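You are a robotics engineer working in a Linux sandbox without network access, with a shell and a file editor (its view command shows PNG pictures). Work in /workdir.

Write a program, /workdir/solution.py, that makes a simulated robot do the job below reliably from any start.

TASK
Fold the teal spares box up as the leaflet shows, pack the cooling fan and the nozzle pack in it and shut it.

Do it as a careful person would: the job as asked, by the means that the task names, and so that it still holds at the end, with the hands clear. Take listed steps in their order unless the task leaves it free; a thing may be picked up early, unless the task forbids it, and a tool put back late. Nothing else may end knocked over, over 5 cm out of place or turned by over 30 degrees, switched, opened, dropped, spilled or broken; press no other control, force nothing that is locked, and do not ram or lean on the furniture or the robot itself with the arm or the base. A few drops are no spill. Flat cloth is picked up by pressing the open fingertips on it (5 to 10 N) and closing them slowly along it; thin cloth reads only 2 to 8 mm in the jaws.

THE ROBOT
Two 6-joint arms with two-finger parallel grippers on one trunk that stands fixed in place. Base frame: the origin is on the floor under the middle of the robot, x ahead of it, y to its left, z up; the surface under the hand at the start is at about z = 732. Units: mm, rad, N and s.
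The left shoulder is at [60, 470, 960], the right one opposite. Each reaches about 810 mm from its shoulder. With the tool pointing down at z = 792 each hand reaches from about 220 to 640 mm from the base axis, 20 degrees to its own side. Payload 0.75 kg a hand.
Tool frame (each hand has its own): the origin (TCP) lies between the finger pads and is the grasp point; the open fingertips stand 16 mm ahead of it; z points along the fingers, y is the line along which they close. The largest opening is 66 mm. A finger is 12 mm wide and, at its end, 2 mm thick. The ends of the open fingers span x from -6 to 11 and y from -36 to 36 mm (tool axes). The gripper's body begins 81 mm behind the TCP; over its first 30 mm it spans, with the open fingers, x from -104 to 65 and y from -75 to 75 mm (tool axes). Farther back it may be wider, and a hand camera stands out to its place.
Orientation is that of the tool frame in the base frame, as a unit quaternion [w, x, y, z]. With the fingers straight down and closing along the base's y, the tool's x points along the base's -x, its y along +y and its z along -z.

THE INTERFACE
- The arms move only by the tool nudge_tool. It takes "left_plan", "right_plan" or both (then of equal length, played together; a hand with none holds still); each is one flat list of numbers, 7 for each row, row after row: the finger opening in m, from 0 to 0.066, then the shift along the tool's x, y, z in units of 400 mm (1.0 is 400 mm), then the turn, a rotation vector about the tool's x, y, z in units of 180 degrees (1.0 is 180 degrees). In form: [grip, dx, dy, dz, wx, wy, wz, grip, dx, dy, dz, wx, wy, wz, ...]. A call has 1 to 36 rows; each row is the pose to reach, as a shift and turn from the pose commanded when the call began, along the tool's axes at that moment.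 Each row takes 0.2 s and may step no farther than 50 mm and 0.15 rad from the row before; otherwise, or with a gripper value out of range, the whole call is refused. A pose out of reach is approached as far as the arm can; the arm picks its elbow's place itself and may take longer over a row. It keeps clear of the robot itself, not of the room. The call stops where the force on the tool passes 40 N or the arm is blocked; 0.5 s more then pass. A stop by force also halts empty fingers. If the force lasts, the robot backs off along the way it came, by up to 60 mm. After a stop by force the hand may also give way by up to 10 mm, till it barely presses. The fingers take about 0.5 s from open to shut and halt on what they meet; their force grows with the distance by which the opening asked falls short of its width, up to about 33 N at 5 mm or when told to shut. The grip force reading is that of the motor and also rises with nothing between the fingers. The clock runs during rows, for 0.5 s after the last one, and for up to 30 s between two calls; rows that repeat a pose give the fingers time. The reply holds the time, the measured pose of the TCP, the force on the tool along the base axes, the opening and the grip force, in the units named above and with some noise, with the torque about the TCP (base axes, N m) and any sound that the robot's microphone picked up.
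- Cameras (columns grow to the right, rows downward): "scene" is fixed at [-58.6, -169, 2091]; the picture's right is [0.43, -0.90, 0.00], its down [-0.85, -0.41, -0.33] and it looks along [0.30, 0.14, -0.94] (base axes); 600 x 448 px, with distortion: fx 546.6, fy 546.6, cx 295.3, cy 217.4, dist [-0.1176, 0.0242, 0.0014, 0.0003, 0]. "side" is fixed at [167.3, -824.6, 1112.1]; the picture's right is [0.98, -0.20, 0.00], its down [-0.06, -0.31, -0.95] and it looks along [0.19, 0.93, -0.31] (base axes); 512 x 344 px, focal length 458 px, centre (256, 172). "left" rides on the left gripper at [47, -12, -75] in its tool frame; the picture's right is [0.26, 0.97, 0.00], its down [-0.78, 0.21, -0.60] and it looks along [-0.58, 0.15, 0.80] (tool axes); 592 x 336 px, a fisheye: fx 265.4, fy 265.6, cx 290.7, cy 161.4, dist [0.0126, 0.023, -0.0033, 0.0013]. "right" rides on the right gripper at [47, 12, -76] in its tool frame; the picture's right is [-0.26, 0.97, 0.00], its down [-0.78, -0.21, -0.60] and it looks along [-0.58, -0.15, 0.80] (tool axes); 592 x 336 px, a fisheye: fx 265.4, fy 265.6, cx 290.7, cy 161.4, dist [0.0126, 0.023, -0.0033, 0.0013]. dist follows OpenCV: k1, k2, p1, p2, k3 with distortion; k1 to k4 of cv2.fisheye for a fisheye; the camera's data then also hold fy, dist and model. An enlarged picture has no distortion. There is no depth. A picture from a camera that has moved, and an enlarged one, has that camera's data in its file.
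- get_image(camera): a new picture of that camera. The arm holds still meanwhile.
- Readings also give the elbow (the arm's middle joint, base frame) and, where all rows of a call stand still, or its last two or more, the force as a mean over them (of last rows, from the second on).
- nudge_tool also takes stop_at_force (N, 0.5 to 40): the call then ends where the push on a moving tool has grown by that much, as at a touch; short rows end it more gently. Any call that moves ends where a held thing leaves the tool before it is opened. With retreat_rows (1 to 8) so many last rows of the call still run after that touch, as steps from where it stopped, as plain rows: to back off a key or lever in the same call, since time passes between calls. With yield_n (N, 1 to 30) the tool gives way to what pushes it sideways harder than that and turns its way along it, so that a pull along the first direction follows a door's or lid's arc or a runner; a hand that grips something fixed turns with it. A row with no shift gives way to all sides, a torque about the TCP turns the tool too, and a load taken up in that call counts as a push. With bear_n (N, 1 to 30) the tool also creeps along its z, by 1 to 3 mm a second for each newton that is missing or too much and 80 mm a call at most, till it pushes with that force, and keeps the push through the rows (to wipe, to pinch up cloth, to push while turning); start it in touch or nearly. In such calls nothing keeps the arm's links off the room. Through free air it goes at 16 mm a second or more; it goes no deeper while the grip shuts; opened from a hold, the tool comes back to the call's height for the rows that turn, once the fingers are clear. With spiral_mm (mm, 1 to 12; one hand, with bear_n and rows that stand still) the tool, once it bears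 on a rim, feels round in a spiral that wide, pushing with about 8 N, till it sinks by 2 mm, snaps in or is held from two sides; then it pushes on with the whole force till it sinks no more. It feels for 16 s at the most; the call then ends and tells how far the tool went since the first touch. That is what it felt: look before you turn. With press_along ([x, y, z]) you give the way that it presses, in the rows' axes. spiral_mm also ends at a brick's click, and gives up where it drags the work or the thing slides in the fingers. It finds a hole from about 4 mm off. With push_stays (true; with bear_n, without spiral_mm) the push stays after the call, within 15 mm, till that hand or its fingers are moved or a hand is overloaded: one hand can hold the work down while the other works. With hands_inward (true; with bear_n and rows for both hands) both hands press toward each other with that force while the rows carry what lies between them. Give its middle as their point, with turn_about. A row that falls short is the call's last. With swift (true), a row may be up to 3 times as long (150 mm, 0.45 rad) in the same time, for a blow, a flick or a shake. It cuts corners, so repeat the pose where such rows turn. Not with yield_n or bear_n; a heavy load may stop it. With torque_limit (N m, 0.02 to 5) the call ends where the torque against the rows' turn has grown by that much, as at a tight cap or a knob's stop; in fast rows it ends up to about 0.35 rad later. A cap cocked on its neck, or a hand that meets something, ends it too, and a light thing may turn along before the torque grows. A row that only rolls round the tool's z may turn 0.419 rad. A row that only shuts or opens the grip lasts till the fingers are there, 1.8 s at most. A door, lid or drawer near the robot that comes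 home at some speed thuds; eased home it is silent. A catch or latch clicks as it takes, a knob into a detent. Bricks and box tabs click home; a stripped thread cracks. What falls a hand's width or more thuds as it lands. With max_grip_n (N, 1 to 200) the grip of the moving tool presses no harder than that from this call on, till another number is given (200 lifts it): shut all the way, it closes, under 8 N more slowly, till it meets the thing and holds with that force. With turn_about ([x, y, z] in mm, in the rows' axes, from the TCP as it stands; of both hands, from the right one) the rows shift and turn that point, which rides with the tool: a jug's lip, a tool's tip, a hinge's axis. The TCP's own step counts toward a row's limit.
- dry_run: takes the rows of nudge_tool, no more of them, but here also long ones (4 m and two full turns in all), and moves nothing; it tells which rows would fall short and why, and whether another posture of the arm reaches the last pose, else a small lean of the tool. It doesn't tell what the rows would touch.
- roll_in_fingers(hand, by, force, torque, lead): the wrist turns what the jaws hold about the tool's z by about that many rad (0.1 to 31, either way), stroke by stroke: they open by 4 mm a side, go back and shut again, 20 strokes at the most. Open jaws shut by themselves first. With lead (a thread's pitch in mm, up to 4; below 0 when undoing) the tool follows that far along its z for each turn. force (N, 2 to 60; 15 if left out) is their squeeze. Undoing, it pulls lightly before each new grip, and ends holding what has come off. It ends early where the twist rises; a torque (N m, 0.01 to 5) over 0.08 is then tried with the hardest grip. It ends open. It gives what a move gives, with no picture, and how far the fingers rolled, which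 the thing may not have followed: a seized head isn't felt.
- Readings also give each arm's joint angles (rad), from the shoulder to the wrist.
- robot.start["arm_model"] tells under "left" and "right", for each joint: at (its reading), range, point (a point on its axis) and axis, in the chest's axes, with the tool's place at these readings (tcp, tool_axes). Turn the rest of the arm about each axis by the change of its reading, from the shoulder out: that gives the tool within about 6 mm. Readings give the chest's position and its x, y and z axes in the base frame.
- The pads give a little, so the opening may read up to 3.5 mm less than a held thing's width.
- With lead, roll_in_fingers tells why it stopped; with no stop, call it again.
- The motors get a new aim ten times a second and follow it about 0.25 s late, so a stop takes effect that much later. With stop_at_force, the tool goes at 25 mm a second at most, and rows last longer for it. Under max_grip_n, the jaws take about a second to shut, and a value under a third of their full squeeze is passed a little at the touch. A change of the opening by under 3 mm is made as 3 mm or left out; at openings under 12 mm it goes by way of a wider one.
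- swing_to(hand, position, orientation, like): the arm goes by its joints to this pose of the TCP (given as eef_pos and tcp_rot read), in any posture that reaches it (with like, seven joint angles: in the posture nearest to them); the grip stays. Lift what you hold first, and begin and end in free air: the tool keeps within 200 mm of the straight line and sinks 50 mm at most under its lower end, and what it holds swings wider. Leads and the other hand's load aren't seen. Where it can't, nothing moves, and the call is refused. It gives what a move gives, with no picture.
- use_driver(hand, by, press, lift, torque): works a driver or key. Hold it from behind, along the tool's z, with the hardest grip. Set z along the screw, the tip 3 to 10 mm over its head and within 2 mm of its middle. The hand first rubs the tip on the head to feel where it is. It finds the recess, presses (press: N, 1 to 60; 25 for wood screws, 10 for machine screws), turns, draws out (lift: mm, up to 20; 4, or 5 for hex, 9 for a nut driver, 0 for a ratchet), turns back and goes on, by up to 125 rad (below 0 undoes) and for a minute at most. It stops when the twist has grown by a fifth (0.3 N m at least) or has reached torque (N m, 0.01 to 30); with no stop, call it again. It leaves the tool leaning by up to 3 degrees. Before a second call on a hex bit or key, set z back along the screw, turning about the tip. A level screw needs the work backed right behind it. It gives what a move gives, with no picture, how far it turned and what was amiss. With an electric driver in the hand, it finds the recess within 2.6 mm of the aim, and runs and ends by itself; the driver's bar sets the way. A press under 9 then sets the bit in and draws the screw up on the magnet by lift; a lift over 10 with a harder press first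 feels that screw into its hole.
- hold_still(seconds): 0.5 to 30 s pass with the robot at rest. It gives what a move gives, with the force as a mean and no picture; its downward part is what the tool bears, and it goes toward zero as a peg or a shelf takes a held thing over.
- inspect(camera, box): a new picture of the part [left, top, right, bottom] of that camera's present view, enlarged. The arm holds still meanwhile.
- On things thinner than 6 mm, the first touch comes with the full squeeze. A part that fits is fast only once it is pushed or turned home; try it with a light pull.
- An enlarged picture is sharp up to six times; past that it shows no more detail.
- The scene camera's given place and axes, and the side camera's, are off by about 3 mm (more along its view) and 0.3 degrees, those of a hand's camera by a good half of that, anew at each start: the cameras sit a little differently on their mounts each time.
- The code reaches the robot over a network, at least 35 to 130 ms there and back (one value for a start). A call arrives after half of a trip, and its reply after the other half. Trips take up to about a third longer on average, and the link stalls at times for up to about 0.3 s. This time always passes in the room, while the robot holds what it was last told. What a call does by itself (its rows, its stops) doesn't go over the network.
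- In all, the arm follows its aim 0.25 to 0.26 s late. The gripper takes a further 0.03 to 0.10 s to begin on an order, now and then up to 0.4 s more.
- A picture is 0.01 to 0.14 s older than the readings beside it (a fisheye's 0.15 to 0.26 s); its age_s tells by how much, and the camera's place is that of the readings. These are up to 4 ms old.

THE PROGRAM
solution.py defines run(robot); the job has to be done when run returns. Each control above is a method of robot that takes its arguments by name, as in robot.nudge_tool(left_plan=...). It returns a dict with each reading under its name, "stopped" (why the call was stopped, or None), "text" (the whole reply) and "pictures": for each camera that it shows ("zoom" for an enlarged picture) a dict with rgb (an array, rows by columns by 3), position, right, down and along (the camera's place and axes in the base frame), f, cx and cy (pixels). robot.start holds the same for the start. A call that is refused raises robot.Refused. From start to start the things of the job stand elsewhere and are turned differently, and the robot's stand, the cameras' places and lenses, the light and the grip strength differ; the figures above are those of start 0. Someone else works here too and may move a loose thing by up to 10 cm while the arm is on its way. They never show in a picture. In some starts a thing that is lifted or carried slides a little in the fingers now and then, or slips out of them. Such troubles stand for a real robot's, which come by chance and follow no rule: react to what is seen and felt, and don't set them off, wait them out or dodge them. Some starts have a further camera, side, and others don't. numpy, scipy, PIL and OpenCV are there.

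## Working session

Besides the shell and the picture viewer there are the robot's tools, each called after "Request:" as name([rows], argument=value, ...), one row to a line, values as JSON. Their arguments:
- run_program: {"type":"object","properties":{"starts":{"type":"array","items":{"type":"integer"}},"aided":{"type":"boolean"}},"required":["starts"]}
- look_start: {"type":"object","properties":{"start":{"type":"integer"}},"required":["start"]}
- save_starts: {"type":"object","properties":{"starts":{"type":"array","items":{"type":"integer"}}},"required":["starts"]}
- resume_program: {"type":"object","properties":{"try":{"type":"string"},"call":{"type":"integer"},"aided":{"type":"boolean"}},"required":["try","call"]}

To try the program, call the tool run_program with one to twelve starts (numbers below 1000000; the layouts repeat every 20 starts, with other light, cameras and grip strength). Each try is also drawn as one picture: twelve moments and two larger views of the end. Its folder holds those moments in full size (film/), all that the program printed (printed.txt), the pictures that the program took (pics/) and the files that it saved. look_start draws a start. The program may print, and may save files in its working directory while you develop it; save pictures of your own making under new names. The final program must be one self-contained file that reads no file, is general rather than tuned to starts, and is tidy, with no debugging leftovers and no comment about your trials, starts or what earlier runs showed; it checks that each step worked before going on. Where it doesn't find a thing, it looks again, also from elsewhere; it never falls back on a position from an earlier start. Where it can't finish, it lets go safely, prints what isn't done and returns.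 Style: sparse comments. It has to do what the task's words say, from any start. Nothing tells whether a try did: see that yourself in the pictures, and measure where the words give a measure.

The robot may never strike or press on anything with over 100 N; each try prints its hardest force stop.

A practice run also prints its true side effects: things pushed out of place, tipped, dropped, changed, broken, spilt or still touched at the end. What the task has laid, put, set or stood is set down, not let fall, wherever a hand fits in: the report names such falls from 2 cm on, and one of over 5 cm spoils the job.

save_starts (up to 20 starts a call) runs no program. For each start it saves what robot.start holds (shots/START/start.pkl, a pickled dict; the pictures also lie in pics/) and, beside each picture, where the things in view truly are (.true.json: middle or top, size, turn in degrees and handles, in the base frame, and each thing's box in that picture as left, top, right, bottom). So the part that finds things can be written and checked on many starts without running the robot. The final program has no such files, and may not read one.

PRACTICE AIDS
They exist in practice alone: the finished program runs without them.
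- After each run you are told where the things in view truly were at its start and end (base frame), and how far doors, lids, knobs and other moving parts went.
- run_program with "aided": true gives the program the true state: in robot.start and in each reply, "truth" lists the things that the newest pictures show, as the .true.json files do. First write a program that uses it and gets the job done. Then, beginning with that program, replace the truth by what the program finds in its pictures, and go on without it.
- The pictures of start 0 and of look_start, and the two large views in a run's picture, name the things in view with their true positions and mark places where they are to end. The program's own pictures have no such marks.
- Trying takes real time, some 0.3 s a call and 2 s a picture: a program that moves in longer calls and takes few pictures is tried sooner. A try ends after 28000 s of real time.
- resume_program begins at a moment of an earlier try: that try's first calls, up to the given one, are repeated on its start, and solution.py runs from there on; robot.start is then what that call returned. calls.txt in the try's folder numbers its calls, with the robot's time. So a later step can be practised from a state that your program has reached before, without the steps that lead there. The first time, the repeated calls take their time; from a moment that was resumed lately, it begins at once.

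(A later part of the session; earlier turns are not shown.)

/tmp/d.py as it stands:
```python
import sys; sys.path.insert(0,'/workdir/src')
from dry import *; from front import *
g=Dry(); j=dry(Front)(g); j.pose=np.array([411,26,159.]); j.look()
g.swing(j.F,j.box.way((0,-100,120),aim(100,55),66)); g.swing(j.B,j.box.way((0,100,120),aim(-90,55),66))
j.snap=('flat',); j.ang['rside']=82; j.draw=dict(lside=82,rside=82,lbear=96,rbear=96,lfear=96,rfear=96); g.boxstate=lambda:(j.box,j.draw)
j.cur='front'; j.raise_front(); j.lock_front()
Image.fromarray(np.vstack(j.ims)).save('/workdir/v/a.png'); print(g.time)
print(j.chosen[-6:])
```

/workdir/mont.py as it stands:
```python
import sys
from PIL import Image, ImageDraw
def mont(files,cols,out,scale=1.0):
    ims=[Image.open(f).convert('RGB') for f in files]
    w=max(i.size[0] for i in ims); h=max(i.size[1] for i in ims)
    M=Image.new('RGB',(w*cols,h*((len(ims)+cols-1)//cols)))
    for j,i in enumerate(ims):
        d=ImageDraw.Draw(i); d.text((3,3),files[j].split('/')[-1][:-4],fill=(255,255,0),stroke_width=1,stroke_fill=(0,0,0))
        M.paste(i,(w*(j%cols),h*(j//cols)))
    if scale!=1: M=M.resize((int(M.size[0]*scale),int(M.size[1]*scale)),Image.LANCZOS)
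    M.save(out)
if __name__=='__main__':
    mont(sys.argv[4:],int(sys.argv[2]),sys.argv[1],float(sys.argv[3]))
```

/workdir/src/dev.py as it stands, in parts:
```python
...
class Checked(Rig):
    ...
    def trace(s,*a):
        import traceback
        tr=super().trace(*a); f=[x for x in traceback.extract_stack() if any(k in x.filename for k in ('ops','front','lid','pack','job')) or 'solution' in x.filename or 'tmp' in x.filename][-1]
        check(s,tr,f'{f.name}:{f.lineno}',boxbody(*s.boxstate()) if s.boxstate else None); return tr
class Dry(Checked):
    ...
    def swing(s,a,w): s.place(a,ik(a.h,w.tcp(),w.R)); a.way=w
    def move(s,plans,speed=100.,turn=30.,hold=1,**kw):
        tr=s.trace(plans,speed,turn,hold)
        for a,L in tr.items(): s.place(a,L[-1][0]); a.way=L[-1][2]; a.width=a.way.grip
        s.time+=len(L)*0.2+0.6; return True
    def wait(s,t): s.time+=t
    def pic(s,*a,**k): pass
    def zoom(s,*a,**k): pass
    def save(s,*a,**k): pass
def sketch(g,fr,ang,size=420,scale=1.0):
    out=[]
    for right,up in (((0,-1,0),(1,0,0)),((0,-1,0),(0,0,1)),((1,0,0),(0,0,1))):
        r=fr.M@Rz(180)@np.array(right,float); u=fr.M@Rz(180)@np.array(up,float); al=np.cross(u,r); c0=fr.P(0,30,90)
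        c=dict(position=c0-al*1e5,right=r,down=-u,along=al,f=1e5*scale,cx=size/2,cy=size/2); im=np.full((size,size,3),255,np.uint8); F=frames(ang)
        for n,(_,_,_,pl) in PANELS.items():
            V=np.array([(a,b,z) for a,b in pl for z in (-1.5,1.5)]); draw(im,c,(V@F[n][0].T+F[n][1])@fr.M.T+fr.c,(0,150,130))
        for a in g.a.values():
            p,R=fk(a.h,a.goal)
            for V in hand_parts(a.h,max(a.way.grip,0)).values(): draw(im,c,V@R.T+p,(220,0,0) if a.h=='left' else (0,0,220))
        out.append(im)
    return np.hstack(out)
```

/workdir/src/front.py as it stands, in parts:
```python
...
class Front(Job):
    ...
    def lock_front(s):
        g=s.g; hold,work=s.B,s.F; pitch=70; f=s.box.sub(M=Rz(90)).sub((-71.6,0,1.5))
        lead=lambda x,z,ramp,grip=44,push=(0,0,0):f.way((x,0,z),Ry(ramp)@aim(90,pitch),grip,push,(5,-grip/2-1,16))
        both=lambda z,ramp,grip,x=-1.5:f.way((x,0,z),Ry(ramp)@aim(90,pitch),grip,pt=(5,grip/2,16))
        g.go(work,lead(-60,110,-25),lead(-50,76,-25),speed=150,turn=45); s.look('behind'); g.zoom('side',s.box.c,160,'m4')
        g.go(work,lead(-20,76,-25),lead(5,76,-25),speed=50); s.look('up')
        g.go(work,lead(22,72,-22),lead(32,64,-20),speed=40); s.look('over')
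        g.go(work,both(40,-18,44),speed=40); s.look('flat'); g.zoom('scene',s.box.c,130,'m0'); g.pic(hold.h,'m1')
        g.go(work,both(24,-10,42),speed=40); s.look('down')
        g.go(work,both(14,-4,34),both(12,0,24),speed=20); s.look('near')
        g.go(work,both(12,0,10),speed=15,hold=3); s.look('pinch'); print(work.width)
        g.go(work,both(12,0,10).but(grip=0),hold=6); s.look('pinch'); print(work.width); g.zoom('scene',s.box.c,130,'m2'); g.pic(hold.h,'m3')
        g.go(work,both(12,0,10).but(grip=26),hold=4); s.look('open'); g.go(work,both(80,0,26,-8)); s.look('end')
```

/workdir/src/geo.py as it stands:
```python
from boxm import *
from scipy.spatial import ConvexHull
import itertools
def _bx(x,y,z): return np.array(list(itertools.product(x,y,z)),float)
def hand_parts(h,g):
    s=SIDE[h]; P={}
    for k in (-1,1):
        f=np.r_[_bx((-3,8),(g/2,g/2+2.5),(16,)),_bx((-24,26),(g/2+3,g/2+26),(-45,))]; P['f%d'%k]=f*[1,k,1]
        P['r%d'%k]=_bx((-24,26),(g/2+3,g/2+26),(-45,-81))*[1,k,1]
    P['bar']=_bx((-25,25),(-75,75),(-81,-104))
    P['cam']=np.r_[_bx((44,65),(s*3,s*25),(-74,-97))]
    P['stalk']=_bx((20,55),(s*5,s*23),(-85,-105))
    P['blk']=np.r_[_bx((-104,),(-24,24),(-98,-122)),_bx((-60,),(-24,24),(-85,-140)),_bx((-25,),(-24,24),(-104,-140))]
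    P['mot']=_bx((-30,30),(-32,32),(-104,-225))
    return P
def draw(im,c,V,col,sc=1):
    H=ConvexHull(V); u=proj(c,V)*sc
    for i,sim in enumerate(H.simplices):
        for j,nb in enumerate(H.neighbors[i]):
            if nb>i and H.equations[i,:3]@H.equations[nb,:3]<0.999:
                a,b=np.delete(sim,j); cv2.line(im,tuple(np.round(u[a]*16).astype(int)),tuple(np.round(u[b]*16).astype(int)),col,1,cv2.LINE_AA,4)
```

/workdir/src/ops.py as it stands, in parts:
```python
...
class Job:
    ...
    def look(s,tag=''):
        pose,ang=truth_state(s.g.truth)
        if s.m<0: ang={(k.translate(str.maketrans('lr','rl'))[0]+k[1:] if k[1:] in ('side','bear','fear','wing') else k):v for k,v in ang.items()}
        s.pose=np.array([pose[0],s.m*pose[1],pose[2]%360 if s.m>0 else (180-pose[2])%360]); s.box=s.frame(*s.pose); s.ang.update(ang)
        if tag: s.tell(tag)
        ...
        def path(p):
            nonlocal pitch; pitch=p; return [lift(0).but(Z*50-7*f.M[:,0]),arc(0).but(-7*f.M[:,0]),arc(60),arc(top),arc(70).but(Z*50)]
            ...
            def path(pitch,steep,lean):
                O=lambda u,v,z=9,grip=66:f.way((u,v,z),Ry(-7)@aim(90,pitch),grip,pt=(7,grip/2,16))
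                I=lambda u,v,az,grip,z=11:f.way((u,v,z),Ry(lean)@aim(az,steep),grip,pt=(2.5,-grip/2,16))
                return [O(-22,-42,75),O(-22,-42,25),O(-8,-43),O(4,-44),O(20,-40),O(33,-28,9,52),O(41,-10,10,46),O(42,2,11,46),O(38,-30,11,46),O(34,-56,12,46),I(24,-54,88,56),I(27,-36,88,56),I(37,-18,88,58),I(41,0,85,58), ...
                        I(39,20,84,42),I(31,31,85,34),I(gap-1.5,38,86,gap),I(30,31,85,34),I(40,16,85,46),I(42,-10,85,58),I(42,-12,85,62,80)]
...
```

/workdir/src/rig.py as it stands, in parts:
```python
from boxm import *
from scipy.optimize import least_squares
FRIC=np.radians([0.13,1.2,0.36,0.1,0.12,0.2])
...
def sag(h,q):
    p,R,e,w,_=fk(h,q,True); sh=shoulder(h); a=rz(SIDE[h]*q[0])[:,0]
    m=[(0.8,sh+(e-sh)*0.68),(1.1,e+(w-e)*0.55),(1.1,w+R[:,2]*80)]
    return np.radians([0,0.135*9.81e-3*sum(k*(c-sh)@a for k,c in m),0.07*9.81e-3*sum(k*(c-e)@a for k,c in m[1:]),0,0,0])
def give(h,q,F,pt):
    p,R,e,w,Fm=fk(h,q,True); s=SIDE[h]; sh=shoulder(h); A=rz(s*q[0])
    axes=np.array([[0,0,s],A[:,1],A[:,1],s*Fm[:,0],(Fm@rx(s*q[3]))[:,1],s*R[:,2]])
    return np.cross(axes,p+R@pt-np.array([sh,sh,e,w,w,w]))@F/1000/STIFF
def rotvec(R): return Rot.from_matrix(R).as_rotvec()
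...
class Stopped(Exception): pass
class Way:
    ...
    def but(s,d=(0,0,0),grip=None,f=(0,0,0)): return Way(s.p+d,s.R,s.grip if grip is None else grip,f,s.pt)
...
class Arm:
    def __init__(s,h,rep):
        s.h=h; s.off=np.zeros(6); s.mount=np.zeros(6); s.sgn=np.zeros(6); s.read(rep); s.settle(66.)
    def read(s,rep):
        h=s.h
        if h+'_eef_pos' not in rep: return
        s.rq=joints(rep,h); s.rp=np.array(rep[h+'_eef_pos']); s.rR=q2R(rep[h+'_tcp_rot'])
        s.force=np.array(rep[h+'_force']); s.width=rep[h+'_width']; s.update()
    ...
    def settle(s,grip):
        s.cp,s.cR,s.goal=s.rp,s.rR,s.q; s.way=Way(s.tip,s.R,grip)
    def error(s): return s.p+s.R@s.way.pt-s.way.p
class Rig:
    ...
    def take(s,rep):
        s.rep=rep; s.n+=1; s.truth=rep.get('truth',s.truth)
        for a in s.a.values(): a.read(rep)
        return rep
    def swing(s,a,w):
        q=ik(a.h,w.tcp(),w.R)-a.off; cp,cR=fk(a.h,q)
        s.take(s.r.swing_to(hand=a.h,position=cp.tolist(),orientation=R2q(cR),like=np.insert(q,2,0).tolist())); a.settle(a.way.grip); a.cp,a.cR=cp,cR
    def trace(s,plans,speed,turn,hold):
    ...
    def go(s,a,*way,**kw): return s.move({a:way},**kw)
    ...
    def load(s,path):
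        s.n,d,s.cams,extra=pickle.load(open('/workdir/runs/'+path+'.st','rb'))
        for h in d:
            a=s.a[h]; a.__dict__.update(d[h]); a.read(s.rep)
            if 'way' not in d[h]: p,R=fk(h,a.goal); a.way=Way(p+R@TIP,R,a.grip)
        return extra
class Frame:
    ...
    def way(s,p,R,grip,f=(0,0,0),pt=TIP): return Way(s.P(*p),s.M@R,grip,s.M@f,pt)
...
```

Request:
resume_program(try="021_start12", call=111, aided=true)

```text
start 12: the program ran to its end; ended at 286 s after 35 calls; force stops 0; side effects: spares box left side is still touched; picture: runs/025_start12/film.png
truly, at the start (base frame, mm): teal spares box middle [383.0, 12.0, 733.0], turned 166.0 degrees; cooling fan middle [305.0, 317.0, 742.0], turned -106.0 degrees; teal spares box inside top [382.0, 11.0, 735.0], turned 166.0 degrees; nozzle pack middle [529.0, -314.0, 741.0], turned -128.0 degrees; teal spares box right front ear middle [297.0, 135.0, 733.0], turned to -0.0 degrees (shut 90.0, open 0.0); teal spares box front wall middle [407.0, 108.0, 733.0], turned to -0.0 degrees (shut 90.0, open 0.0); teal spares box wall top middle [414.0, 137.0, 733.0], turned to -0.0 degrees (shut 90.0, open 0.0); teal spares box back wall middle [358.0, -83.0, 733.0], turned to -0.0 degrees (shut 90.0, open 0.0); teal spares box inner wall middle [421.0, 165.0, 733.0], turned to -0.0 degrees (shut 90.0, open 0.0); teal spares box lid middle [336.0, -173.0, 733.0], turned to -0.0 degrees (shut 90.0, open 0.0); teal spares box right side middle [273.0, 40.0, 733.0], turned to -0.0 degrees (shut 90.0, open 0.0); teal spares box right back ear middle [249.0, -54.0, 733.0], turned to 0.0 degrees (shut 90.0, open 0.0); teal spares box right lid wing middle [236.0, -151.0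, 733.0], turned to 0.0 degrees (shut 90.0, open 0.0); teal spares box left back ear middle [468.0, -110.0, 733.0], turned to 0.0 degrees (shut 90.0, open 0.0); teal spares box left lid wing middle [434.0, -201.0, 733.0], turned to 0.0 degrees (shut 90.0, open 0.0); teal spares box lid flap middle [314.0, -259.0, 733.0], turned to 0.0 degrees (shut 90.0, open 0.0)
truly, at the end (base frame, mm): teal spares box middle [407.0, 23.0, 733.0], turned 159.0 degrees; cooling fan middle [305.0, 317.0, 742.0], turned -106.0 degrees; teal spares box inside top [407.0, 21.0, 735.0], turned 159.0 degrees; nozzle pack middle [529.0, -314.0, 741.0], turned -128.0 degrees; teal spares box left side middle [487.0, -8.0, 760.0], turned to 91.3 degrees (shut 90.0, open 0.0); teal spares box inner wall middle [437.0, 100.0, 798.0], turned to 36.6 degrees (shut 90.0, open 0.0); teal spares box left back ear middle [436.0, -59.0, 759.0], turned to 94.4 degrees (shut 90.0, open 0.0); teal spares box wall top middle [445.0, 120.0, 778.0], turned to 54.2 degrees (shut 90.0, open 0.0); teal spares box front wall middle [439.0, 105.0, 754.0], turned to 51.5 degrees (shut 90.0, open 0.0); teal spares box left front ear middle [485.0, 66.0, 759.0], turned to 89.5 degrees (shut 90.0, open 0.0); teal spares box right front ear middle [376.0, 109.0, 763.0], turned to 88.9 degrees (shut 90.0, open 0.0); teal spares box back wall middle [372.0, -69.0, 734.0], turned to 0.1 degrees (shut 90.0, open 0.0); teal spares box right side middle [324.0, 55.0, 760.0], turned to 82.9 degrees (shut 90.0, open 0.0); teal spares box right back ear middle [327.0, -16.0, 763.0], turned to 95.7 degrees (shut 90.0, open 0.0); teal spares box left lid wing middle [432.0, -195.0, 734.0], turned to 0.4 degrees (shut 90.0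, open 0.0); teal spares box lid middle [338.0, -155.0, 734.0], turned to -0.1 degrees (shut 90.0, open 0.0)
truly, parts that move: teal spares box right front ear turns from 90 (shut) to 0 (open) degrees: -0 at the start, -0 to 98.7 on the way, 88.9 at the end; teal spares box front wall turns from 90 (shut) to 0 (open) degrees: -0 at the start, -0 to 90.7 on the way, 51.5 at the end; teal spares box wall top turns from 90 (shut) to 0 (open) degrees: -0 at the start, -0 to 98 on the way, 54.2 at the end; teal spares box back wall turns from 90 (shut) to 0 (open) degrees: -0 at the start, -0 to 7.8 on the way, 0.1 at the end; teal spares box inner wall turns from 90 (shut) to 0 (open) degrees: -0 at the start, -0 to 66.8 on the way, 36.6 at the end; teal spares box lid turns from 90 (shut) to 0 (open) degrees: -0 at the start, -0.1 to 3.2 on the way, -0.1 at the end; teal spares box right side turns from 90 (shut) to 0 (open) degrees: -0 at the start, -0 to 90.1 on the way, 82.9 at the end; teal spares box right back ear turns from 90 (shut) to 0 (open) degrees: 0 at the start, 0 to 96.1 on the way, 95.7 at the end
ed 116 [407.6  21.6 159.3] 11 {'back': 8, 'lid': 3} F [ 0 -1 -1] [3 1 2] B [ 1  0 -1] [-2 -5 -2]
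under 118 [407.8  21.3 159.2] 11 {} F [ 2 -1 -3] [-6 -1 -3] B [ 1  1 -1] [-3 -6 -4]
down 119 [410.   22.4 158.3]  {'front': 12, 'top': 7, 'inner': 6, 'back': 0, 'lid': 0} F [ 2 -1 -3] [-4 -2 -4] B [0 3 0] [ 0  1 10]
arc 120 [409.3  21.9 158.6]  {'front': 52, 'top': 8} F [ 1  0 -2] [-4 -1 -3] B [0 4 0] [0 3 9]
arc 121 [409.1  21.9 158.7]  {'front': 82} F [ 1  0 -1] [-2 -2 -3] B [0 4 0] [ 0  3 11]
over 122 [409.1  21.9 158.7]  {'front': 90} F [ 2 -2 -2] [ 4 -2  2] B [0 4 0] [ 0  1 10]
over 123 [409.1  21.8 158.7]  {'top': 13, 'inner': 11} F [ 0 -3  0] [ 6 -3  4] B [0 4 0] [ 0  1 11]
over 124 [409.1  21.8 158.7]  {'top': 32, 'inner': 13} F [-1  0  4] [ 5 -4  8] B [0 4 0] [-1 -1 10]
over 125 [409.1  21.8 158.7]  {'rfear': 98, 'top': 54} F [-2  4 10] [ 5 -1  9] B [0 4 0] [-1 -1 11]
over 126 [409.2  21.9 158.7]  {'rside': 87, 'front': 86, 'top': 82} F [-3  6 12] [ 5 -2 14] B [0 4 0] [ 0 -1  9]
rest 130 [409.3  21.9 158.6]  {'rside': 83, 'rfear': 94, 'front': 49, 'top': 47, 'inner': 2} F [ 1  0 -2] [-5  1 -2] B [0 4 0] [ 0  1 11]
SAVED raised 131
behind 132 [409.3  21.9 158.6]  {} F [ 2 -1 -1] [-2 -1  1] B [0 4 0] [-1  0 12]
up 134 [409.3  21.7 158.6]  {'front': 76, 'top': 52} F [ 1 -2  0] [ 3 -2  2] B [0 4 0] [-1  1 11]
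over 135 [409.2  21.7 158.6]  {'rfear': 99, 'front': 91, 'top': 64, 'inner': 7} F [-1 -3  2] [ 6 -4  4] B [0 4 0] [-1  0 12]
flat 136 [409.2  21.8 158.6]  {'rside': 85, 'top': 68, 'inner': 16} F [-4 -5  5] [ 5 -5  5] B [0 4 0] [ 0  0 12]
down 139 [409.2  21.8 158.6]  {'rside': 88, 'rfear': 95, 'top': 72, 'inner': 46} F [-5 -2  7] [ 1 -1  6] B [0 4 0] [ 0 -1 11]
TIGHT lock_front:30 {'hands': '9 blk-blk'}
near 140 [409.1  20.8 159.1]  {'rside': 90, 'rfear': 90, 'lfear': 91, 'top': 98, 'inner': 59} F [-5  0  7] [ 5 -3  8] B [-1  4  0] [-3 -1 13]
TIGHT lock_front:31 {'hands': '10 blk-blk'}
pinch 141 [408.1  21.8 159.1]  {'lfear': 90, 'front': 89, 'top': 95, 'inner': 65} F [-4  5  7] [-8  5 -1] B [1 4 0] [ 0 -3 12]
20.4
TIGHT lock_front:32 {'hands': '14 blk-blk'}
pinch 142 [407.9  21.8 159.1]  {'inner': 67} F [-3  5  6] [-1  3  6] B [1 4 0] [-1 -3 11]
20.1
TIGHT lock_front:33 {'hands': '14 blk-blk'}
open 145 [407.9  22.  159.1]  {} F [-1  3  3] [0 3 4] B [1 4 0] [-2 -2 10]
TIGHT lock_front:33 {'hands': '14 blk-blk'}
end 146 [407.3  23.  158.8]  {'rside': 83, 'front': 52, 'top': 54, 'inner': 37} F [ 0  0 -1] [ 0  0 -3] B [2 3 0] [-1 -2 11]
SAVED locked 146
```

```bash
cd /workdir/runs/025_start12; python3 ../../mont.py ../../v/a.png 2 1 l3.png m1.png m3.png m2.png
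```

```text
(no output)
```

View /workdir/v/a.png

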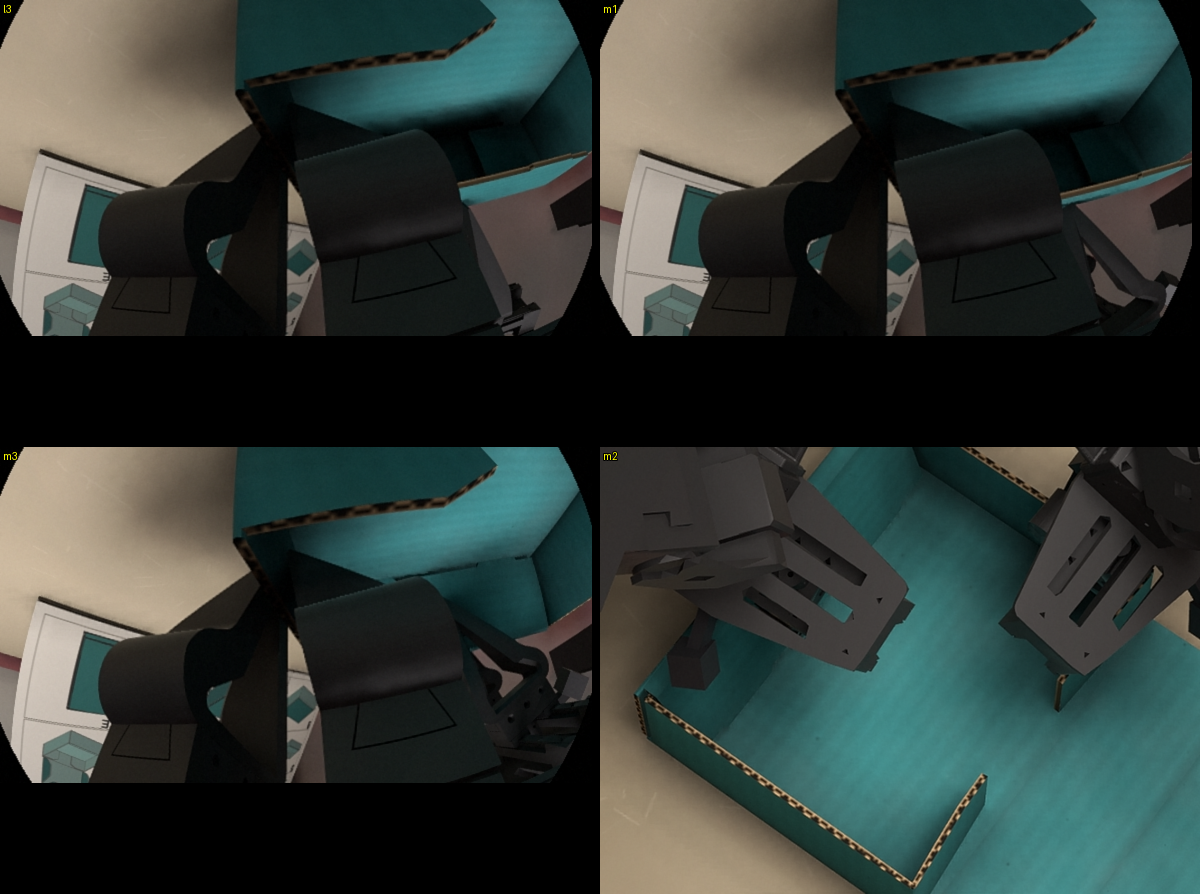

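```bash
cd /workdir; python3 - <<'EOF'
s=open('src/front.py').read()
a=s.index("        g.go(work,lead(-60,110")
s=s[:a]+'''        g.go(work,lead(-60,110,-25),lead(-50,76,-25),speed=150,turn=45)
        g.go(work,lead(-20,76,-25),lead(5,76,-25),lead(22,72,-22),lead(30,62,-20),speed=50); s.look('over')
        g.go(work,both(38,-16,42),both(20,-6,42),speed=40); s.look('down')
        g.go(work,both(6,0,42),speed=30,hold=3); s.look('deep')
        g.go(work,both(6,0,34),both(9,0,26),speed=15,hold=3); s.look('near'); g.save('near')
        g.go(work,both(9,0,18).but(grip=0),hold=6); s.look('pinch'); print(work.width)
        for r in (-5,-10):
            g.go(work,both(9,r,14).but(grip=0),turn=10,hold=4); s.look('roll'); print(work.width)
        g.go(work,both(9,0,10).but(grip=0),turn=10,hold=4); s.look('back'); print(work.width); g.pic(hold.h,'m3')
        g.go(work,both(9,0,10).but(grip=26),hold=4); s.look('open'); g.go(work,both(80,0,26,-8)); s.look('end')
'''
open('src/front.py','w').write(s)
EOF
cat > solution.py <<'EOF'
import sys; sys.path.insert(0,'/workdir/src')
from dev import *; from front import *
def run(robot):
    g=Checked(robot); g.load('025_start12/raised'); j=Front(g)
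    g.zoom('scene',[400,30,732],110); j.look('start')
    j.lock_front(); g.save('locked')
EOF
```

```text
(no output)
```

Request:
resume_program(try="025_start12", call=131, aided=true)

```text
start 12: the program crashed; ended at 277 s after 6 calls; force stops 0; side effects: spares box front is still touched; spares box inner is still touched; spares box left side is still touched; picture: runs/026_start12/film.png
truly, at the start (base frame, mm): teal spares box middle [383.0, 12.0, 733.0], turned 166.0 degrees; cooling fan middle [305.0, 317.0, 742.0], turned -106.0 degrees; teal spares box inside top [382.0, 11.0, 735.0], turned 166.0 degrees; nozzle pack middle [529.0, -314.0, 741.0], turned -128.0 degrees; teal spares box right front ear middle [297.0, 135.0, 733.0], turned to -0.0 degrees (shut 90.0, open 0.0); teal spares box front wall middle [407.0, 108.0, 733.0], turned to -0.0 degrees (shut 90.0, open 0.0); teal spares box wall top middle [414.0, 137.0, 733.0], turned to -0.0 degrees (shut 90.0, open 0.0); teal spares box back wall middle [358.0, -83.0, 733.0], turned to -0.0 degrees (shut 90.0, open 0.0); teal spares box inner wall middle [421.0, 165.0, 733.0], turned to -0.0 degrees (shut 90.0, open 0.0); teal spares box lid middle [336.0, -173.0, 733.0], turned to -0.0 degrees (shut 90.0, open 0.0); teal spares box right side middle [273.0, 40.0, 733.0], turned to -0.0 degrees (shut 90.0, open 0.0); teal spares box right back ear middle [249.0, -54.0, 733.0], turned to 0.0 degrees (shut 90.0, open 0.0); teal spares box right lid wing middle [236.0, -151.0, 733.0], turned to 0.0 degrees (shut 90.0, open 0.0); teal spares box left back ear middle [468.0, -110.0, 733.0], turned to 0.0 degrees (shut 90.0, open 0.0); teal spares box left lid wing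 middle [434.0, -201.0, 733.0], turned to 0.0 degrees (shut 90.0, open 0.0); teal spares box lid flap middle [314.0, -259.0, 733.0], turned to 0.0 degrees (shut 90.0, open 0.0)
truly, at the end (base frame, mm): teal spares box middle [409.0, 21.0, 734.0], turned 159.0 degrees; cooling fan middle [305.0, 317.0, 742.0], turned -106.0 degrees; teal spares box inside top [408.0, 19.0, 735.0], turned 159.0 degrees; nozzle pack middle [529.0, -314.0, 741.0], turned -128.0 degrees; teal spares box inner wall middle [429.0, 75.0, 764.0], turned to 85.6 degrees (shut 90.0, open 0.0); teal spares box front wall middle [434.0, 89.0, 761.0], turned to 88.5 degrees (shut 90.0, open 0.0); teal spares box left side middle [489.0, -9.0, 760.0], turned to 91.5 degrees (shut 90.0, open 0.0); teal spares box wall top middle [433.0, 86.0, 788.0], turned to 76.2 degrees (shut 90.0, open 0.0); teal spares box left back ear middle [438.0, -61.0, 759.0], turned to 94.4 degrees (shut 90.0, open 0.0); teal spares box left front ear middle [486.0, 65.0, 759.0], turned to 90.5 degrees (shut 90.0, open 0.0); teal spares box right front ear middle [379.0, 106.0, 762.0], turned to 89.5 degrees (shut 90.0, open 0.0); teal spares box right side middle [327.0, 52.0, 761.0], turned to 88.1 degrees (shut 90.0, open 0.0); teal spares box back wall middle [374.0, -71.0, 734.0], turned to 0.1 degrees (shut 90.0, open 0.0); teal spares box right back ear middle [331.0, -19.0, 762.0], turned to 95.8 degrees (shut 90.0, open 0.0); teal spares box left lid wing middle [435.0, -197.0, 734.0], turned to 0.3 degrees (shut 90.0, open 0.0); teal spares box lid middle [341.0, -158.0, 734.0], turned to -0.1 degrees (shut 90.0, open 0.0)
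truly, parts that move: teal spares box right front ear turns from 90 (shut) to 0 (open) degrees: -0 at the start, -0 to 98.9 on the way, 89.5 at the end; teal spares box front wall turns from 90 (shut) to 0 (open) degrees: -0 at the start, -0 to 90.7 on the way, 88.5 at the end; teal spares box wall top turns from 90 (shut) to 0 (open) degrees: -0 at the start, -0 to 81.8 on the way, 76.2 at the end; teal spares box back wall turns from 90 (shut) to 0 (open) degrees: -0 at the start, -0 to 7.8 on the way, 0.1 at the end; teal spares box inner wall turns from 90 (shut) to 0 (open) degrees: -0 at the start, -0 to 85.6 on the way, 85.6 at the end; teal spares box lid turns from 90 (shut) to 0 (open) degrees: -0 at the start, -0.1 to 3.2 on the way, -0.1 at the end; teal spares box right side turns from 90 (shut) to 0 (open) degrees: -0 at the start, -0 to 88.1 on the way, 88.1 at the end; teal spares box right back ear turns from 90 (shut) to 0 (open) degrees: 0 at the start, 0 to 96.1 on the way, 95.8 at the end
start 132 [409.3  21.9 158.6]  {'rside': 83, 'lside': 92, 'rbear': 96, 'lbear': 94, 'rfear': 94, 'lfear': 96, 'front': 49, 'top': 47, 'inner': 2} F [ 1 -1 -2] [-5  0 -2] B [0 4 0] [-1  1 12]
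over 134 [409.2  21.8 158.6]  {'rfear': 99, 'front': 91, 'top': 64, 'inner': 8} F [ 0 -3  2] [ 7 -5  6] B [0 4 0] [-1  0 11]
TIGHT lock_front:27 {'hands': '14 blk-blk'}
down 135 [409.1  21.7 158.7]  {'rside': 87, 'rfear': 93, 'top': 70, 'inner': 57} F [-5 -1  6] [ 4 -4  5] B [0 4 0] [-1  0 11]
TIGHT lock_front:28 {'hands': '1 blk-blk'}
deep 136 [409.2  21.7 158.6]  {'rfear': 89, 'lfear': 92, 'front': 88, 'top': 78, 'inner': 62} F [-3 -2  3] [ 2 -3  4] B [0 4 0] [ 0  1 11]
TIGHT lock_front:29 {'hands': '3 blk-blk'}
NOTE 137 ['stopped in row 6 (left hand): the held thing left the tool; the commanded pose is now the measured one']
STOP 137 stopped in row 6 (left hand): the held thing left the tool; the commanded pose is now the measured one
Traceback (most recent call last):
  File "solution.py", line 6, in run
    j.lock_front(); g.save('locked')
    ~~~~~~~~~~~~^^
  File "/workdir/src/front.py", line 29, in lock_front
    g.go(work,both(6,0,34),both(9,0,26),speed=15,hold=3); s.look('near'); g.save('near')
    ~~~~^^^^^^^^^^^^^^^^^^^^^^^^^^^^^^^^^^^^^^^^^^^^^^^^
  File "/workdir/src/rig.py", line 89, in go
    def go(s,a,*way,**kw): return s.move({a:way},**kw)
                                  ~~~~~~^^^^^^^^^^^^^^
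  File "/workdir/src/rig.py", line 87, in move
    raise Stopped(rep['stopped'])
rig.Stopped: stopped in row 6 (left hand): the held thing left the tool; the commanded pose is now the measured one
```

```bash
cd /workdir; cat > solution.py <<'EOF'
import sys; sys.path.insert(0,'/workdir/src')
from dev import *; from front import *
def run(robot):
    g=Checked(robot); g.load('025_start12/raised'); j=Front(g)
    g.zoom('scene',[400,30,732],110); j.look('start')
    def show(t):
        for a in g.a.values(): print(t,a.h,'cp',a.cp,'rp',a.rp,'err',a.error(),'F',a.force,'dq',np.degrees(ik(a.h,a.cp,a.cR,a.rq)-a.rq).round(2).tolist())
    orig=robot.nudge_tool
    class R:
        def __getattr__(s,k): return getattr(robot,k)
        def nudge_tool(s,**k):
            if g.n>=136: show('before')
            return orig(**k)
    g.r=R()
    try: j.lock_front()
    except Stopped: pass
    g.r=robot
    print(g.rep['text']); show('after'); g.wait(1); show('wait')
    g.move({a:[a.way.but(grip=46)] for a in g.a.values()},hold=4); show('open')
    g.move({a:[a.way.but(Z*90)] for a in g.a.values()},hold=4); show('up')
    g.move({a:[a.way.but(-Z*15)] for a in g.a.values()},hold=4); show('down')
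    for a in g.a.values(): g.swing(a,a.way)
    g.move({a:[a.way.but(Z*15)] for a in g.a.values()},hold=4); show('up')
    g.move({a:[a.way.but(-Z*15)] for a in g.a.values()},hold=4); show('down')
EOF
```

```text
(no output)
```

Request:
resume_program(try="025_start12", call=131, aided=true)

```text
start 12: the program ran to its end; ended at 290 s after 14 calls; force stops 0; side effects: spares box front is still touched; spares box inner is still touched; spares box does not stay where it was left; picture: runs/027_start12/film.png
truly, at the start (base frame, mm): teal spares box middle [383.0, 12.0, 733.0], turned 166.0 degrees; cooling fan middle [305.0, 317.0, 742.0], turned -106.0 degrees; teal spares box inside top [382.0, 11.0, 735.0], turned 166.0 degrees; nozzle pack middle [529.0, -314.0, 741.0], turned -128.0 degrees; teal spares box right front ear middle [297.0, 135.0, 733.0], turned to -0.0 degrees (shut 90.0, open 0.0); teal spares box front wall middle [407.0, 108.0, 733.0], turned to -0.0 degrees (shut 90.0, open 0.0); teal spares box wall top middle [414.0, 137.0, 733.0], turned to -0.0 degrees (shut 90.0, open 0.0); teal spares box back wall middle [358.0, -83.0, 733.0], turned to -0.0 degrees (shut 90.0, open 0.0); teal spares box inner wall middle [421.0, 165.0, 733.0], turned to -0.0 degrees (shut 90.0, open 0.0); teal spares box lid middle [336.0, -173.0, 733.0], turned to -0.0 degrees (shut 90.0, open 0.0); teal spares box right side middle [273.0, 40.0, 733.0], turned to -0.0 degrees (shut 90.0, open 0.0); teal spares box right back ear middle [249.0, -54.0, 733.0], turned to 0.0 degrees (shut 90.0, open 0.0); teal spares box right lid wing middle [236.0, -151.0, 733.0], turned to 0.0 degrees (shut 90.0, open 0.0); teal spares box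 left back ear middle [468.0, -110.0, 733.0], turned to 0.0 degrees (shut 90.0, open 0.0); teal spares box left lid wing middle [434.0, -201.0, 733.0], turned to 0.0 degrees (shut 90.0, open 0.0); teal spares box lid flap middle [314.0, -259.0, 733.0], turned to 0.0 degrees (shut 90.0, open 0.0)
truly, at the end (base frame, mm): teal spares box middle [409.0, 35.0, 791.0], turned 158.0 degrees; cooling fan middle [305.0, 317.0, 742.0], turned -106.0 degrees; teal spares box inside top [408.0, 33.0, 793.0], turned 158.0 degrees; nozzle pack middle [529.0, -314.0, 741.0], turned -128.0 degrees; teal spares box inner wall middle [427.0, 77.0, 838.0], turned to 65.1 degrees (shut 90.0, open 0.0); teal spares box front wall middle [436.0, 101.0, 824.0], turned to 84.5 degrees (shut 90.0, open 0.0); teal spares box wall top middle [436.0, 98.0, 852.0], turned to 62.6 degrees (shut 90.0, open 0.0); teal spares box left side middle [490.0, 1.0, 815.0], turned to 87.9 degrees (shut 90.0, open 0.0); teal spares box left back ear middle [438.0, -50.0, 811.0], turned to 94.3 degrees (shut 90.0, open 0.0); teal spares box right front ear middle [380.0, 118.0, 826.0], turned to 89.1 degrees (shut 90.0, open 0.0); teal spares box left front ear middle [488.0, 75.0, 822.0], turned to 89.1 degrees (shut 90.0, open 0.0); teal spares box right side middle [327.0, 65.0, 821.0], turned to 87.9 degrees (shut 90.0, open 0.0); teal spares box back wall middle [372.0, -56.0, 782.0], turned to -1.2 degrees (shut 90.0, open 0.0); teal spares box right back ear middle [330.0, -6.0, 815.0], turned to 95.6 degrees (shut 90.0, open 0.0); teal spares box left lid wing middle [432.0, -182.0, 769.0], turned to 0.3 degrees (shut 90.0, open 0.0); teal spares box lid middle [338.0, -142.0, 773.0], turned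 to -0.1 degrees (shut 90.0, open 0.0)
truly, parts that move: teal spares box right front ear turns from 90 (shut) to 0 (open) degrees: -0 at the start, -0 to 98.8 on the way, 89.1 at the end; teal spares box front wall turns from 90 (shut) to 0 (open) degrees: -0 at the start, -0 to 90.6 on the way, 84.5 at the end; teal spares box wall top turns from 90 (shut) to 0 (open) degrees: -0 at the start, -0 to 76.2 on the way, 62.6 at the end; teal spares box back wall turns from 90 (shut) to 0 (open) degrees: -0 at the start, -1.2 to 0.4 on the way, -1.2 at the end; teal spares box inner wall turns from 90 (shut) to 0 (open) degrees: -0 at the start, -0 to 84.8 on the way, 65.1 at the end; teal spares box lid turns from 90 (shut) to 0 (open) degrees: -0 at the start, -0.1 to 0.4 on the way, -0.1 at the end; teal spares box right side turns from 90 (shut) to 0 (open) degrees: -0 at the start, -0 to 88.2 on the way, 87.9 at the end; teal spares box right back ear turns from 90 (shut) to 0 (open) degrees: 0 at the start, 0 to 95.8 on the way, 95.6 at the end
.0
right_gripper_force: 26.9
right_joint angles: [0.766, 0.88, 0.0, 1.239, 0.265, 0.609, -0.668]
right_elbow: [254.1, -282.8, 1105.0]
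left joints allow a turn about the tool's z of: [3.84, -2.269]
chest position: [0.1, -0.0, 960.0]
chest axes: [[1.0, 0.0, 0.0], [0.0, 1.0, 0.0], [0.0, 0.0, 1.0]]
stopped in row 6 (left hand): the held thing left the tool; the commanded pose is now the measured one
after left cp [427.2  73.4 762. ] rp [427.2  73.4 762. ] err [0. 0. 0.] F [-0.6  0.5 -1.3] dq [0.03, 0.03, -0.03, 0.01, -0.05, 0.05]
after right cp [476.7 -26.8 769.8] rp [476.7 -26.8 769.8] err [0. 0. 0.] F [-0.3 -0.3  1. ] dq [0.08, -0.06, 0.05, -0.08, -0.06, 0.16]
wait left cp [427.2  73.4 762. ] rp [427.3  73.5 762. ] err [ 0.1  0.1 -0. ] F [-0.2  1.1 -1. ] dq [0.03, 0.03, 0.03, 0.01, -0.05, 0.05]
wait right cp [476.7 -26.8 769.8] rp [476.7 -26.7 769.8] err [0.  0.1 0. ] F [ 0.7  0.4 -0.2] dq [0.08, -0.06, 0.05, -0.19, -0.06, 0.28]
TIGHT run:19 {'hands': '11 blk-blk'}
open left cp [433.3  67.5 786.9] rp [429.8  71.2 771.5] err [ 2.9 -2.4  9.5] F [ 1.3 -2.7 -2.6] dq [-0.08, -1.58, -0.0, 0.38, -0.08, -0.21]
open right cp [476.3 -25.5 773.6] rp [476.3 -26.6 770. ] err [-0.4  0.2  0.2] F [ 0.7  0.  -1.2] dq [0.2, -0.44, 0.03, -0.51, 0.03, 0.55]
TIGHT run:20 {'hands': '11 blk-blk'}
up left cp [432.6  68.3 879.9] rp [429.4  73.3 862.1] err [ 3.  -0.4 10.9] F [ 0.5 -1.5 -3.3] dq [-0.08, -1.41, -0.85, 0.87, 0.11, -0.75]
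up right cp [482.3 -22.1 894. ] rp [480.4 -26.3 873.2] err [ 2.6  1.6 13.2] F [ 0.3 -0.4 -2.1] dq [0.2, -1.54, -0.86, -0.1, 0.5, 0.4]
TIGHT run:21 {'hands': '11 blk-blk'}
down left cp [428.   73.7 838.3] rp [427.8  74.1 843.8] err [1.1 0.4 7.4] F [-2.2  3.1 -0.7] dq [-0.08, 0.82, -0.56, 0.34, 0.18, -0.03]
down right cp [477.5 -25.8 849.1] rp [479.6 -26.7 860.8] err [ 2.   1.  15.9] F [1.  1.  2.3] dq [0.2, 1.38, -0.54, 0.11, 0.31, -0.33]
TIGHT run:23 {'hands': '13 blk-blk'}
up left cp [431.3  70.4 874.8] rp [426.1  76.  845.7] err [ 0.6  0.3 -0.7] F [-0.4 -0.5 -3.1] dq [-0.01, -2.83, -0.33, -0.1, -0.3, 0.14]
up right cp [480.2 -24.5 887.2] rp [476.  -30.2 852.2] err [ 0.2  0.3 -1.4] F [ 1.1  1.5 -1.8] dq [0.17, -3.19, -0.01, 0.11, -0.58, 0.16]
TIGHT run:24 {'hands': '13 blk-blk'}
down left cp [425.1  74.6 833.5] rp [424.4  76.5 829.7] err [-1.2  0.8 -1.8] F [-0.1 -1.6  1.7] dq [0.25, -0.29, 0.03, -0.48, -0.27, 0.86]
down right cp [475.2 -28.5 842.5] rp [476.3 -29.4 838.2] err [ 0.7  0.9 -0.4] F [-1.5 -2.5  1.4] dq [0.06, -0.74, 0.83, 0.6, -0.74, -0.39]
```

```bash
cd /workdir; grep -v TIGHT runs/027_start12/printed.txt | cut -c1-250 | head -60
```

```text
start 132 [409.3  21.9 158.6]  {'rside': 83, 'lside': 92, 'rbear': 96, 'lbear': 94, 'rfear': 94, 'lfear': 96, 'front': 49, 'top': 47, 'inner': 2} F [ 1 -1 -2] [-5  0 -2] B [0 4 0] [-1  1 12]
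over 134 [409.2  21.8 158.6]  {'rfear': 99, 'front': 91, 'top': 64, 'inner': 8} F [ 0 -3  2] [ 7 -5  6] B [0 4 0] [-1  0 10]
down 135 [409.2  21.7 158.6]  {'rside': 87, 'rfear': 93, 'top': 70, 'inner': 58} F [-4 -1  5] [ 4 -4  5] B [0 4 0] [-1  0 11]
deep 136 [409.2  21.8 158.6]  {'rfear': 92, 'lfear': 95, 'top': 72, 'inner': 68} F [-3 -1  3] [ 2 -3  5] B [0 4 0] [ 0  1 11]
before left cp [426.6  61.  766.9] rp [427.3  65.4 764.2] err [ 3.  -0.1  3.1] F [-1.2  3.4  4.6] dq [0.38, 0.09, -0.68, -0.12, 0.26, 0.29]
before right cp [472.1 -28.7 761. ] rp [476.6 -26.8 769.8] err [-1.4 -3.7  0.3] F [-0.4 -0.8 11.3] dq [0.14, 0.61, 0.29, -0.14, 0.21, -0.24]
NOTE 137 ['stopped in row 6 (left hand): the held thing left the tool; the commanded pose is now the measured one']
STOP 137 stopped in row 6 (left hand): the held thing left the tool; the commanded pose is now the measured one
clock: 277.5
left_eef_pos: [427.2, 73.4, 762.0]
left_tcp_rot: [0.173, 0.15, 0.972, -0.056]
left_force: [-0.6, 0.5, -1.3]
left_mean force: [4.78, -6.51, -4.74]
left_moment: [-0.01, -0.05, -0.03]
left_width: 25.8
left_gripper_force: 2.5
left_joint angles: [0.876, 0.735, 0.0, 1.539, -0.278, 0.548, 0.784]
left_elbow: [217.1, 280.8, 1142.9]
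right_eef_pos: [476.7, -26.8, 769.8]
right_tcp_rot: [0.199, -0.569, 0.791, 0.106]
right_force: [-0.3, -0.3, 1.0]
right_mean force: [0.33, -0.59, 11.61]
right_moment: [-0.09, 0.05, 0.07]
right_width: 2.0
right_gripper_force: 26.9
right_joint angles: [0.766, 0.88, 0.0, 1.239, 0.265, 0.609, -0.668]
right_elbow: [254.1, -282.8, 1105.0]
left joints allow a turn about the tool's z of: [3.84, -2.269]
chest position: [0.1, -0.0, 960.0]
chest axes: [[1.0, 0.0, 0.0], [0.0, 1.0, 0.0], [0.0, 0.0, 1.0]]
stopped in row 6 (left hand): the held thing left the tool; the commanded pose is now the measured one
after left cp [427.2  73.4 762. ] rp [427.2  73.4 762. ] err [0. 0. 0.] F [-0.6  0.5 -1.3] dq [0.03, 0.03, -0.03, 0.01, -0.05, 0.05]
after right cp [476.7 -26.8 769.8] rp [476.7 -26.8 769.8] err [0. 0. 0.] F [-0.3 -0.3  1. ] dq [0.08, -0.06, 0.05, -0.08, -0.06, 0.16]
wait left cp [427.2  73.4 762. ] rp [427.3  73.5 762. ] err [ 0.1  0.1 -0. ] F [-0.2  1.1 -1. ] dq [0.03, 0.03, 0.03, 0.01, -0.05, 0.05]
wait right cp [476.7 -26.8 769.8] rp [476.7 -26.7 769.8] err [0.  0.1 0. ] F [ 0.7  0.4 -0.2] dq [0.08, -0.06, 0.05, -0.19, -0.06, 0.28]
open left cp [433.3  67.5 786.9] rp [429.8  71.2 771.5] err [ 2.9 -2.4  9.5] F [ 1.3 -2.7 -2.6] dq [-0.08, -1.58, -0.0, 0.38, -0.08, -0.21]
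open right cp [476.3 -25.5 773.6] rp [476.3 -26.6 770. ] err [-0.4  0.2  0.2] F [ 0.7  0.  -1.2] dq [0.2, -0.44, 0.03, -0.51, 0.03, 0.55]
up left cp [432.6  68.3 879.9] rp [429.4  73.3 862.1] err [ 3.  -0.4 10.9] F [ 0.5 -1.5 -3.3] dq [-0.08, -1.41, -0.85, 0.87, 0.11, -0.75]
up right cp [482.3 -22.1 894. ] rp [480.4 -26.3 873.2] err [ 2.6  1.6 13.2] F [ 0.3 -0.4 -2.1] dq [0.2, -1.54, -0.86, -0.1, 0.5, 0.4]
down left cp [428.   73.7 838.3] rp [427.8  74.1 843.8] err [1.1 0.4 7.4] F [-2.2  3.1 -0.7] dq [-0.08, 0.82, -0.56, 0.34, 0.18, -0.03]
down right cp [477.5 -25.8 849.1] rp [479.6 -26.7 860.8] err [ 2.   1.  15.9] F [1.  1.  2.3] dq [0.2, 1.38, -0.54, 0.11, 0.31, -0.33]
up left cp [431.3  70.4 874.8] rp [426.1  76.  845.7] err [ 0.6  0.3 -0.7] F [-0.4 -0.5 -3.1] dq [-0.01, -2.83, -0.33, -0.1, -0.3, 0.14]
up right cp [480.2 -24.5 887.2] rp [476.  -30.2 852.2] err [ 0.2  0.3 -1.4] F [ 1.1  1.5 -1.8] dq [0.17, -3.19, -0.01, 0.11, -0.58, 0.16]
down left cp [425.1  74.6 833.5] rp [424.4  76.5 829.7] err [-1.2  0.8 -1.8] F [-0.1 -1.6  1.7] dq [0.25, -0.29, 0.03, -0.48, -0.27, 0.86]
down right cp [475.2 -28.5 842.5] rp [476.3 -29.4 838.2] err [ 0.7  0.9 -0.4] F [-1.5 -2.5  1.4] dq [0.06, -0.74, 0.83, 0.6, -0.74, -0.39]
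```

```bash
cd /workdir; python3 - <<'EOF'
s=open('src/rig.py').read()
a=s.index('    def move(s'); b=s.index('    def go(s')
s=s[:a]+'''    def move(s,plans,speed=100.,turn=30.,hold=1,**kw):
        tr=s.trace(plans,speed,turn,hold); n=len(next(iter(tr.values()))); k=0
        while k<n:
            rows={a:[] for a in tr}; prev={a:(a.cp,a.cR) for a in tr}; steps=[]
            while k<n:
                tg={a:fk(a.h,L[k][3]-a.off-sag(a.h,L[k][0])+a.bias+FRIC*L[k][1]) for a,L in tr.items()}
                sub=int(max(np.ceil(max(np.linalg.norm(tg[a][0]-prev[a][0])/48,np.linalg.norm(rotvec(prev[a][1].T@tg[a][1]))/0.145,1e-6)) for a in tr))
                if len(steps)+sub>36: break
                for a in tr:
                    r=rotvec(prev[a][1].T@tg[a][1])
                    for f in np.arange(1,sub+1)/sub:
                        p=prev[a][0]+(tg[a][0]-prev[a][0])*f; R=prev[a][1]@rv(r*f)
                        rows[a]+=[np.clip(tr[a][k][2].grip,0,66)/1000,*(a.cR.T@(p-a.cp)/400),*(rotvec(a.cR.T@R)/np.pi)]
                    prev[a]=tg[a]
                steps+=[k]*sub; k+=1
            rep=s.take(s.r.nudge_tool(**{a.h+'_plan':[float(x) for x in v] for a,v in rows.items()},**kw))
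            for a in tr: (a.cp,a.cR),(a.goal,a.sgn,a.way)=prev[a],tr[a][k-1][:3]
            note=[l for l in rep['text'].split('\\n') if not l.startswith(('left_','right_','clock','chest','left joints','right joints','stops so'))]
            if note: print('NOTE',s.n,note)
            if not rep['stopped'] and 'now the measured' not in rep['text']: continue
            for a in s.a.values(): a.cp,a.cR,a.bias=a.rp,a.rR,sag(a.h,a.q)
            row=re.search(r'row (\\d+)',rep['stopped'] or '')
            if not row or 'left the tool' not in rep['stopped']:
                for a in s.a.values(): a.settle(a.way.grip)
                raise Stopped(rep['stopped'] or 'a pose was out of reach')
            k=min(steps[min(int(row[1]),len(steps))-1]+1,n-1)
            for a in s.a.values(): tr.setdefault(a,[(a.goal,a.sgn,a.way,a.goal+give(a.h,a.goal,a.way.f,a.way.pt))]*n)
'''+s[b:]
s=s.replace("from boxm import *","from boxm import *\nimport re")
s=s.replace("s.sgn=np.zeros(6); s.read(rep)","s.sgn=np.zeros(6); s.bias=np.zeros(6); s.read(rep)")
s=s.replace("a.settle(a.way.grip); a.cp,a.cR=cp,cR","a.settle(a.way.grip); a.cp,a.cR,a.bias=cp,cR,np.zeros(6)")
open('src/rig.py','w').write(s)
s=open('src/front.py').read()
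s=s.replace("pitch=70; f=s.box.sub(M=Rz(90)).sub((-71.6,0,1.5))","f=s.box.sub((8,0,0),Rz(90)).sub((-71.6,0,1.5))")
s=s.replace("Ry(ramp)@aim(90,pitch),grip","Ry(ramp)@aim(90,62-ramp/3),grip")
open('src/front.py','w').write(s)
EOF
python3 /tmp/d.py
cat > solution.py <<'EOF'
import sys; sys.path.insert(0,'/workdir/src')
from dev import *; from front import *
def run(robot):
    g=Checked(robot); g.load('025_start12/raised'); j=Front(g)
    g.zoom('scene',[400,30,732],110); j.look('start')
    j.lock_front(); g.save('locked')
EOF
```

```text
0.0
TIGHT lock_front:30 {'box': '1 r1-rfear'}
0.0
TIGHT lock_front:32 {'box': '-1 r-1-rfear'}
0.0
TIGHT lock_front:32 {'box': '0 r-1-rfear'}
0.0
TIGHT lock_front:33 {'box': '-2 r-1-rfear'}
0.0
TIGHT lock_front:34 {'box': '4 r-1-rfear'}Traceback (most recent call last):
  File "/tmp/d.py", line 7, in <module>
    Image.fromarray(np.vstack(j.ims)).save('/workdir/v/a.png'); print(g.time)
                    ~~~~~~~~~^^^^^^^
    return _nx.concatenate(arrs, 0, dtype=dtype, casting=casting)
           ~~~~~~~~~~~~~~~^^^^^^^^^^^^^^^^^^^^^^^^^^^^^^^^^^^^^^^
ValueError: need at least one array to concatenate
```

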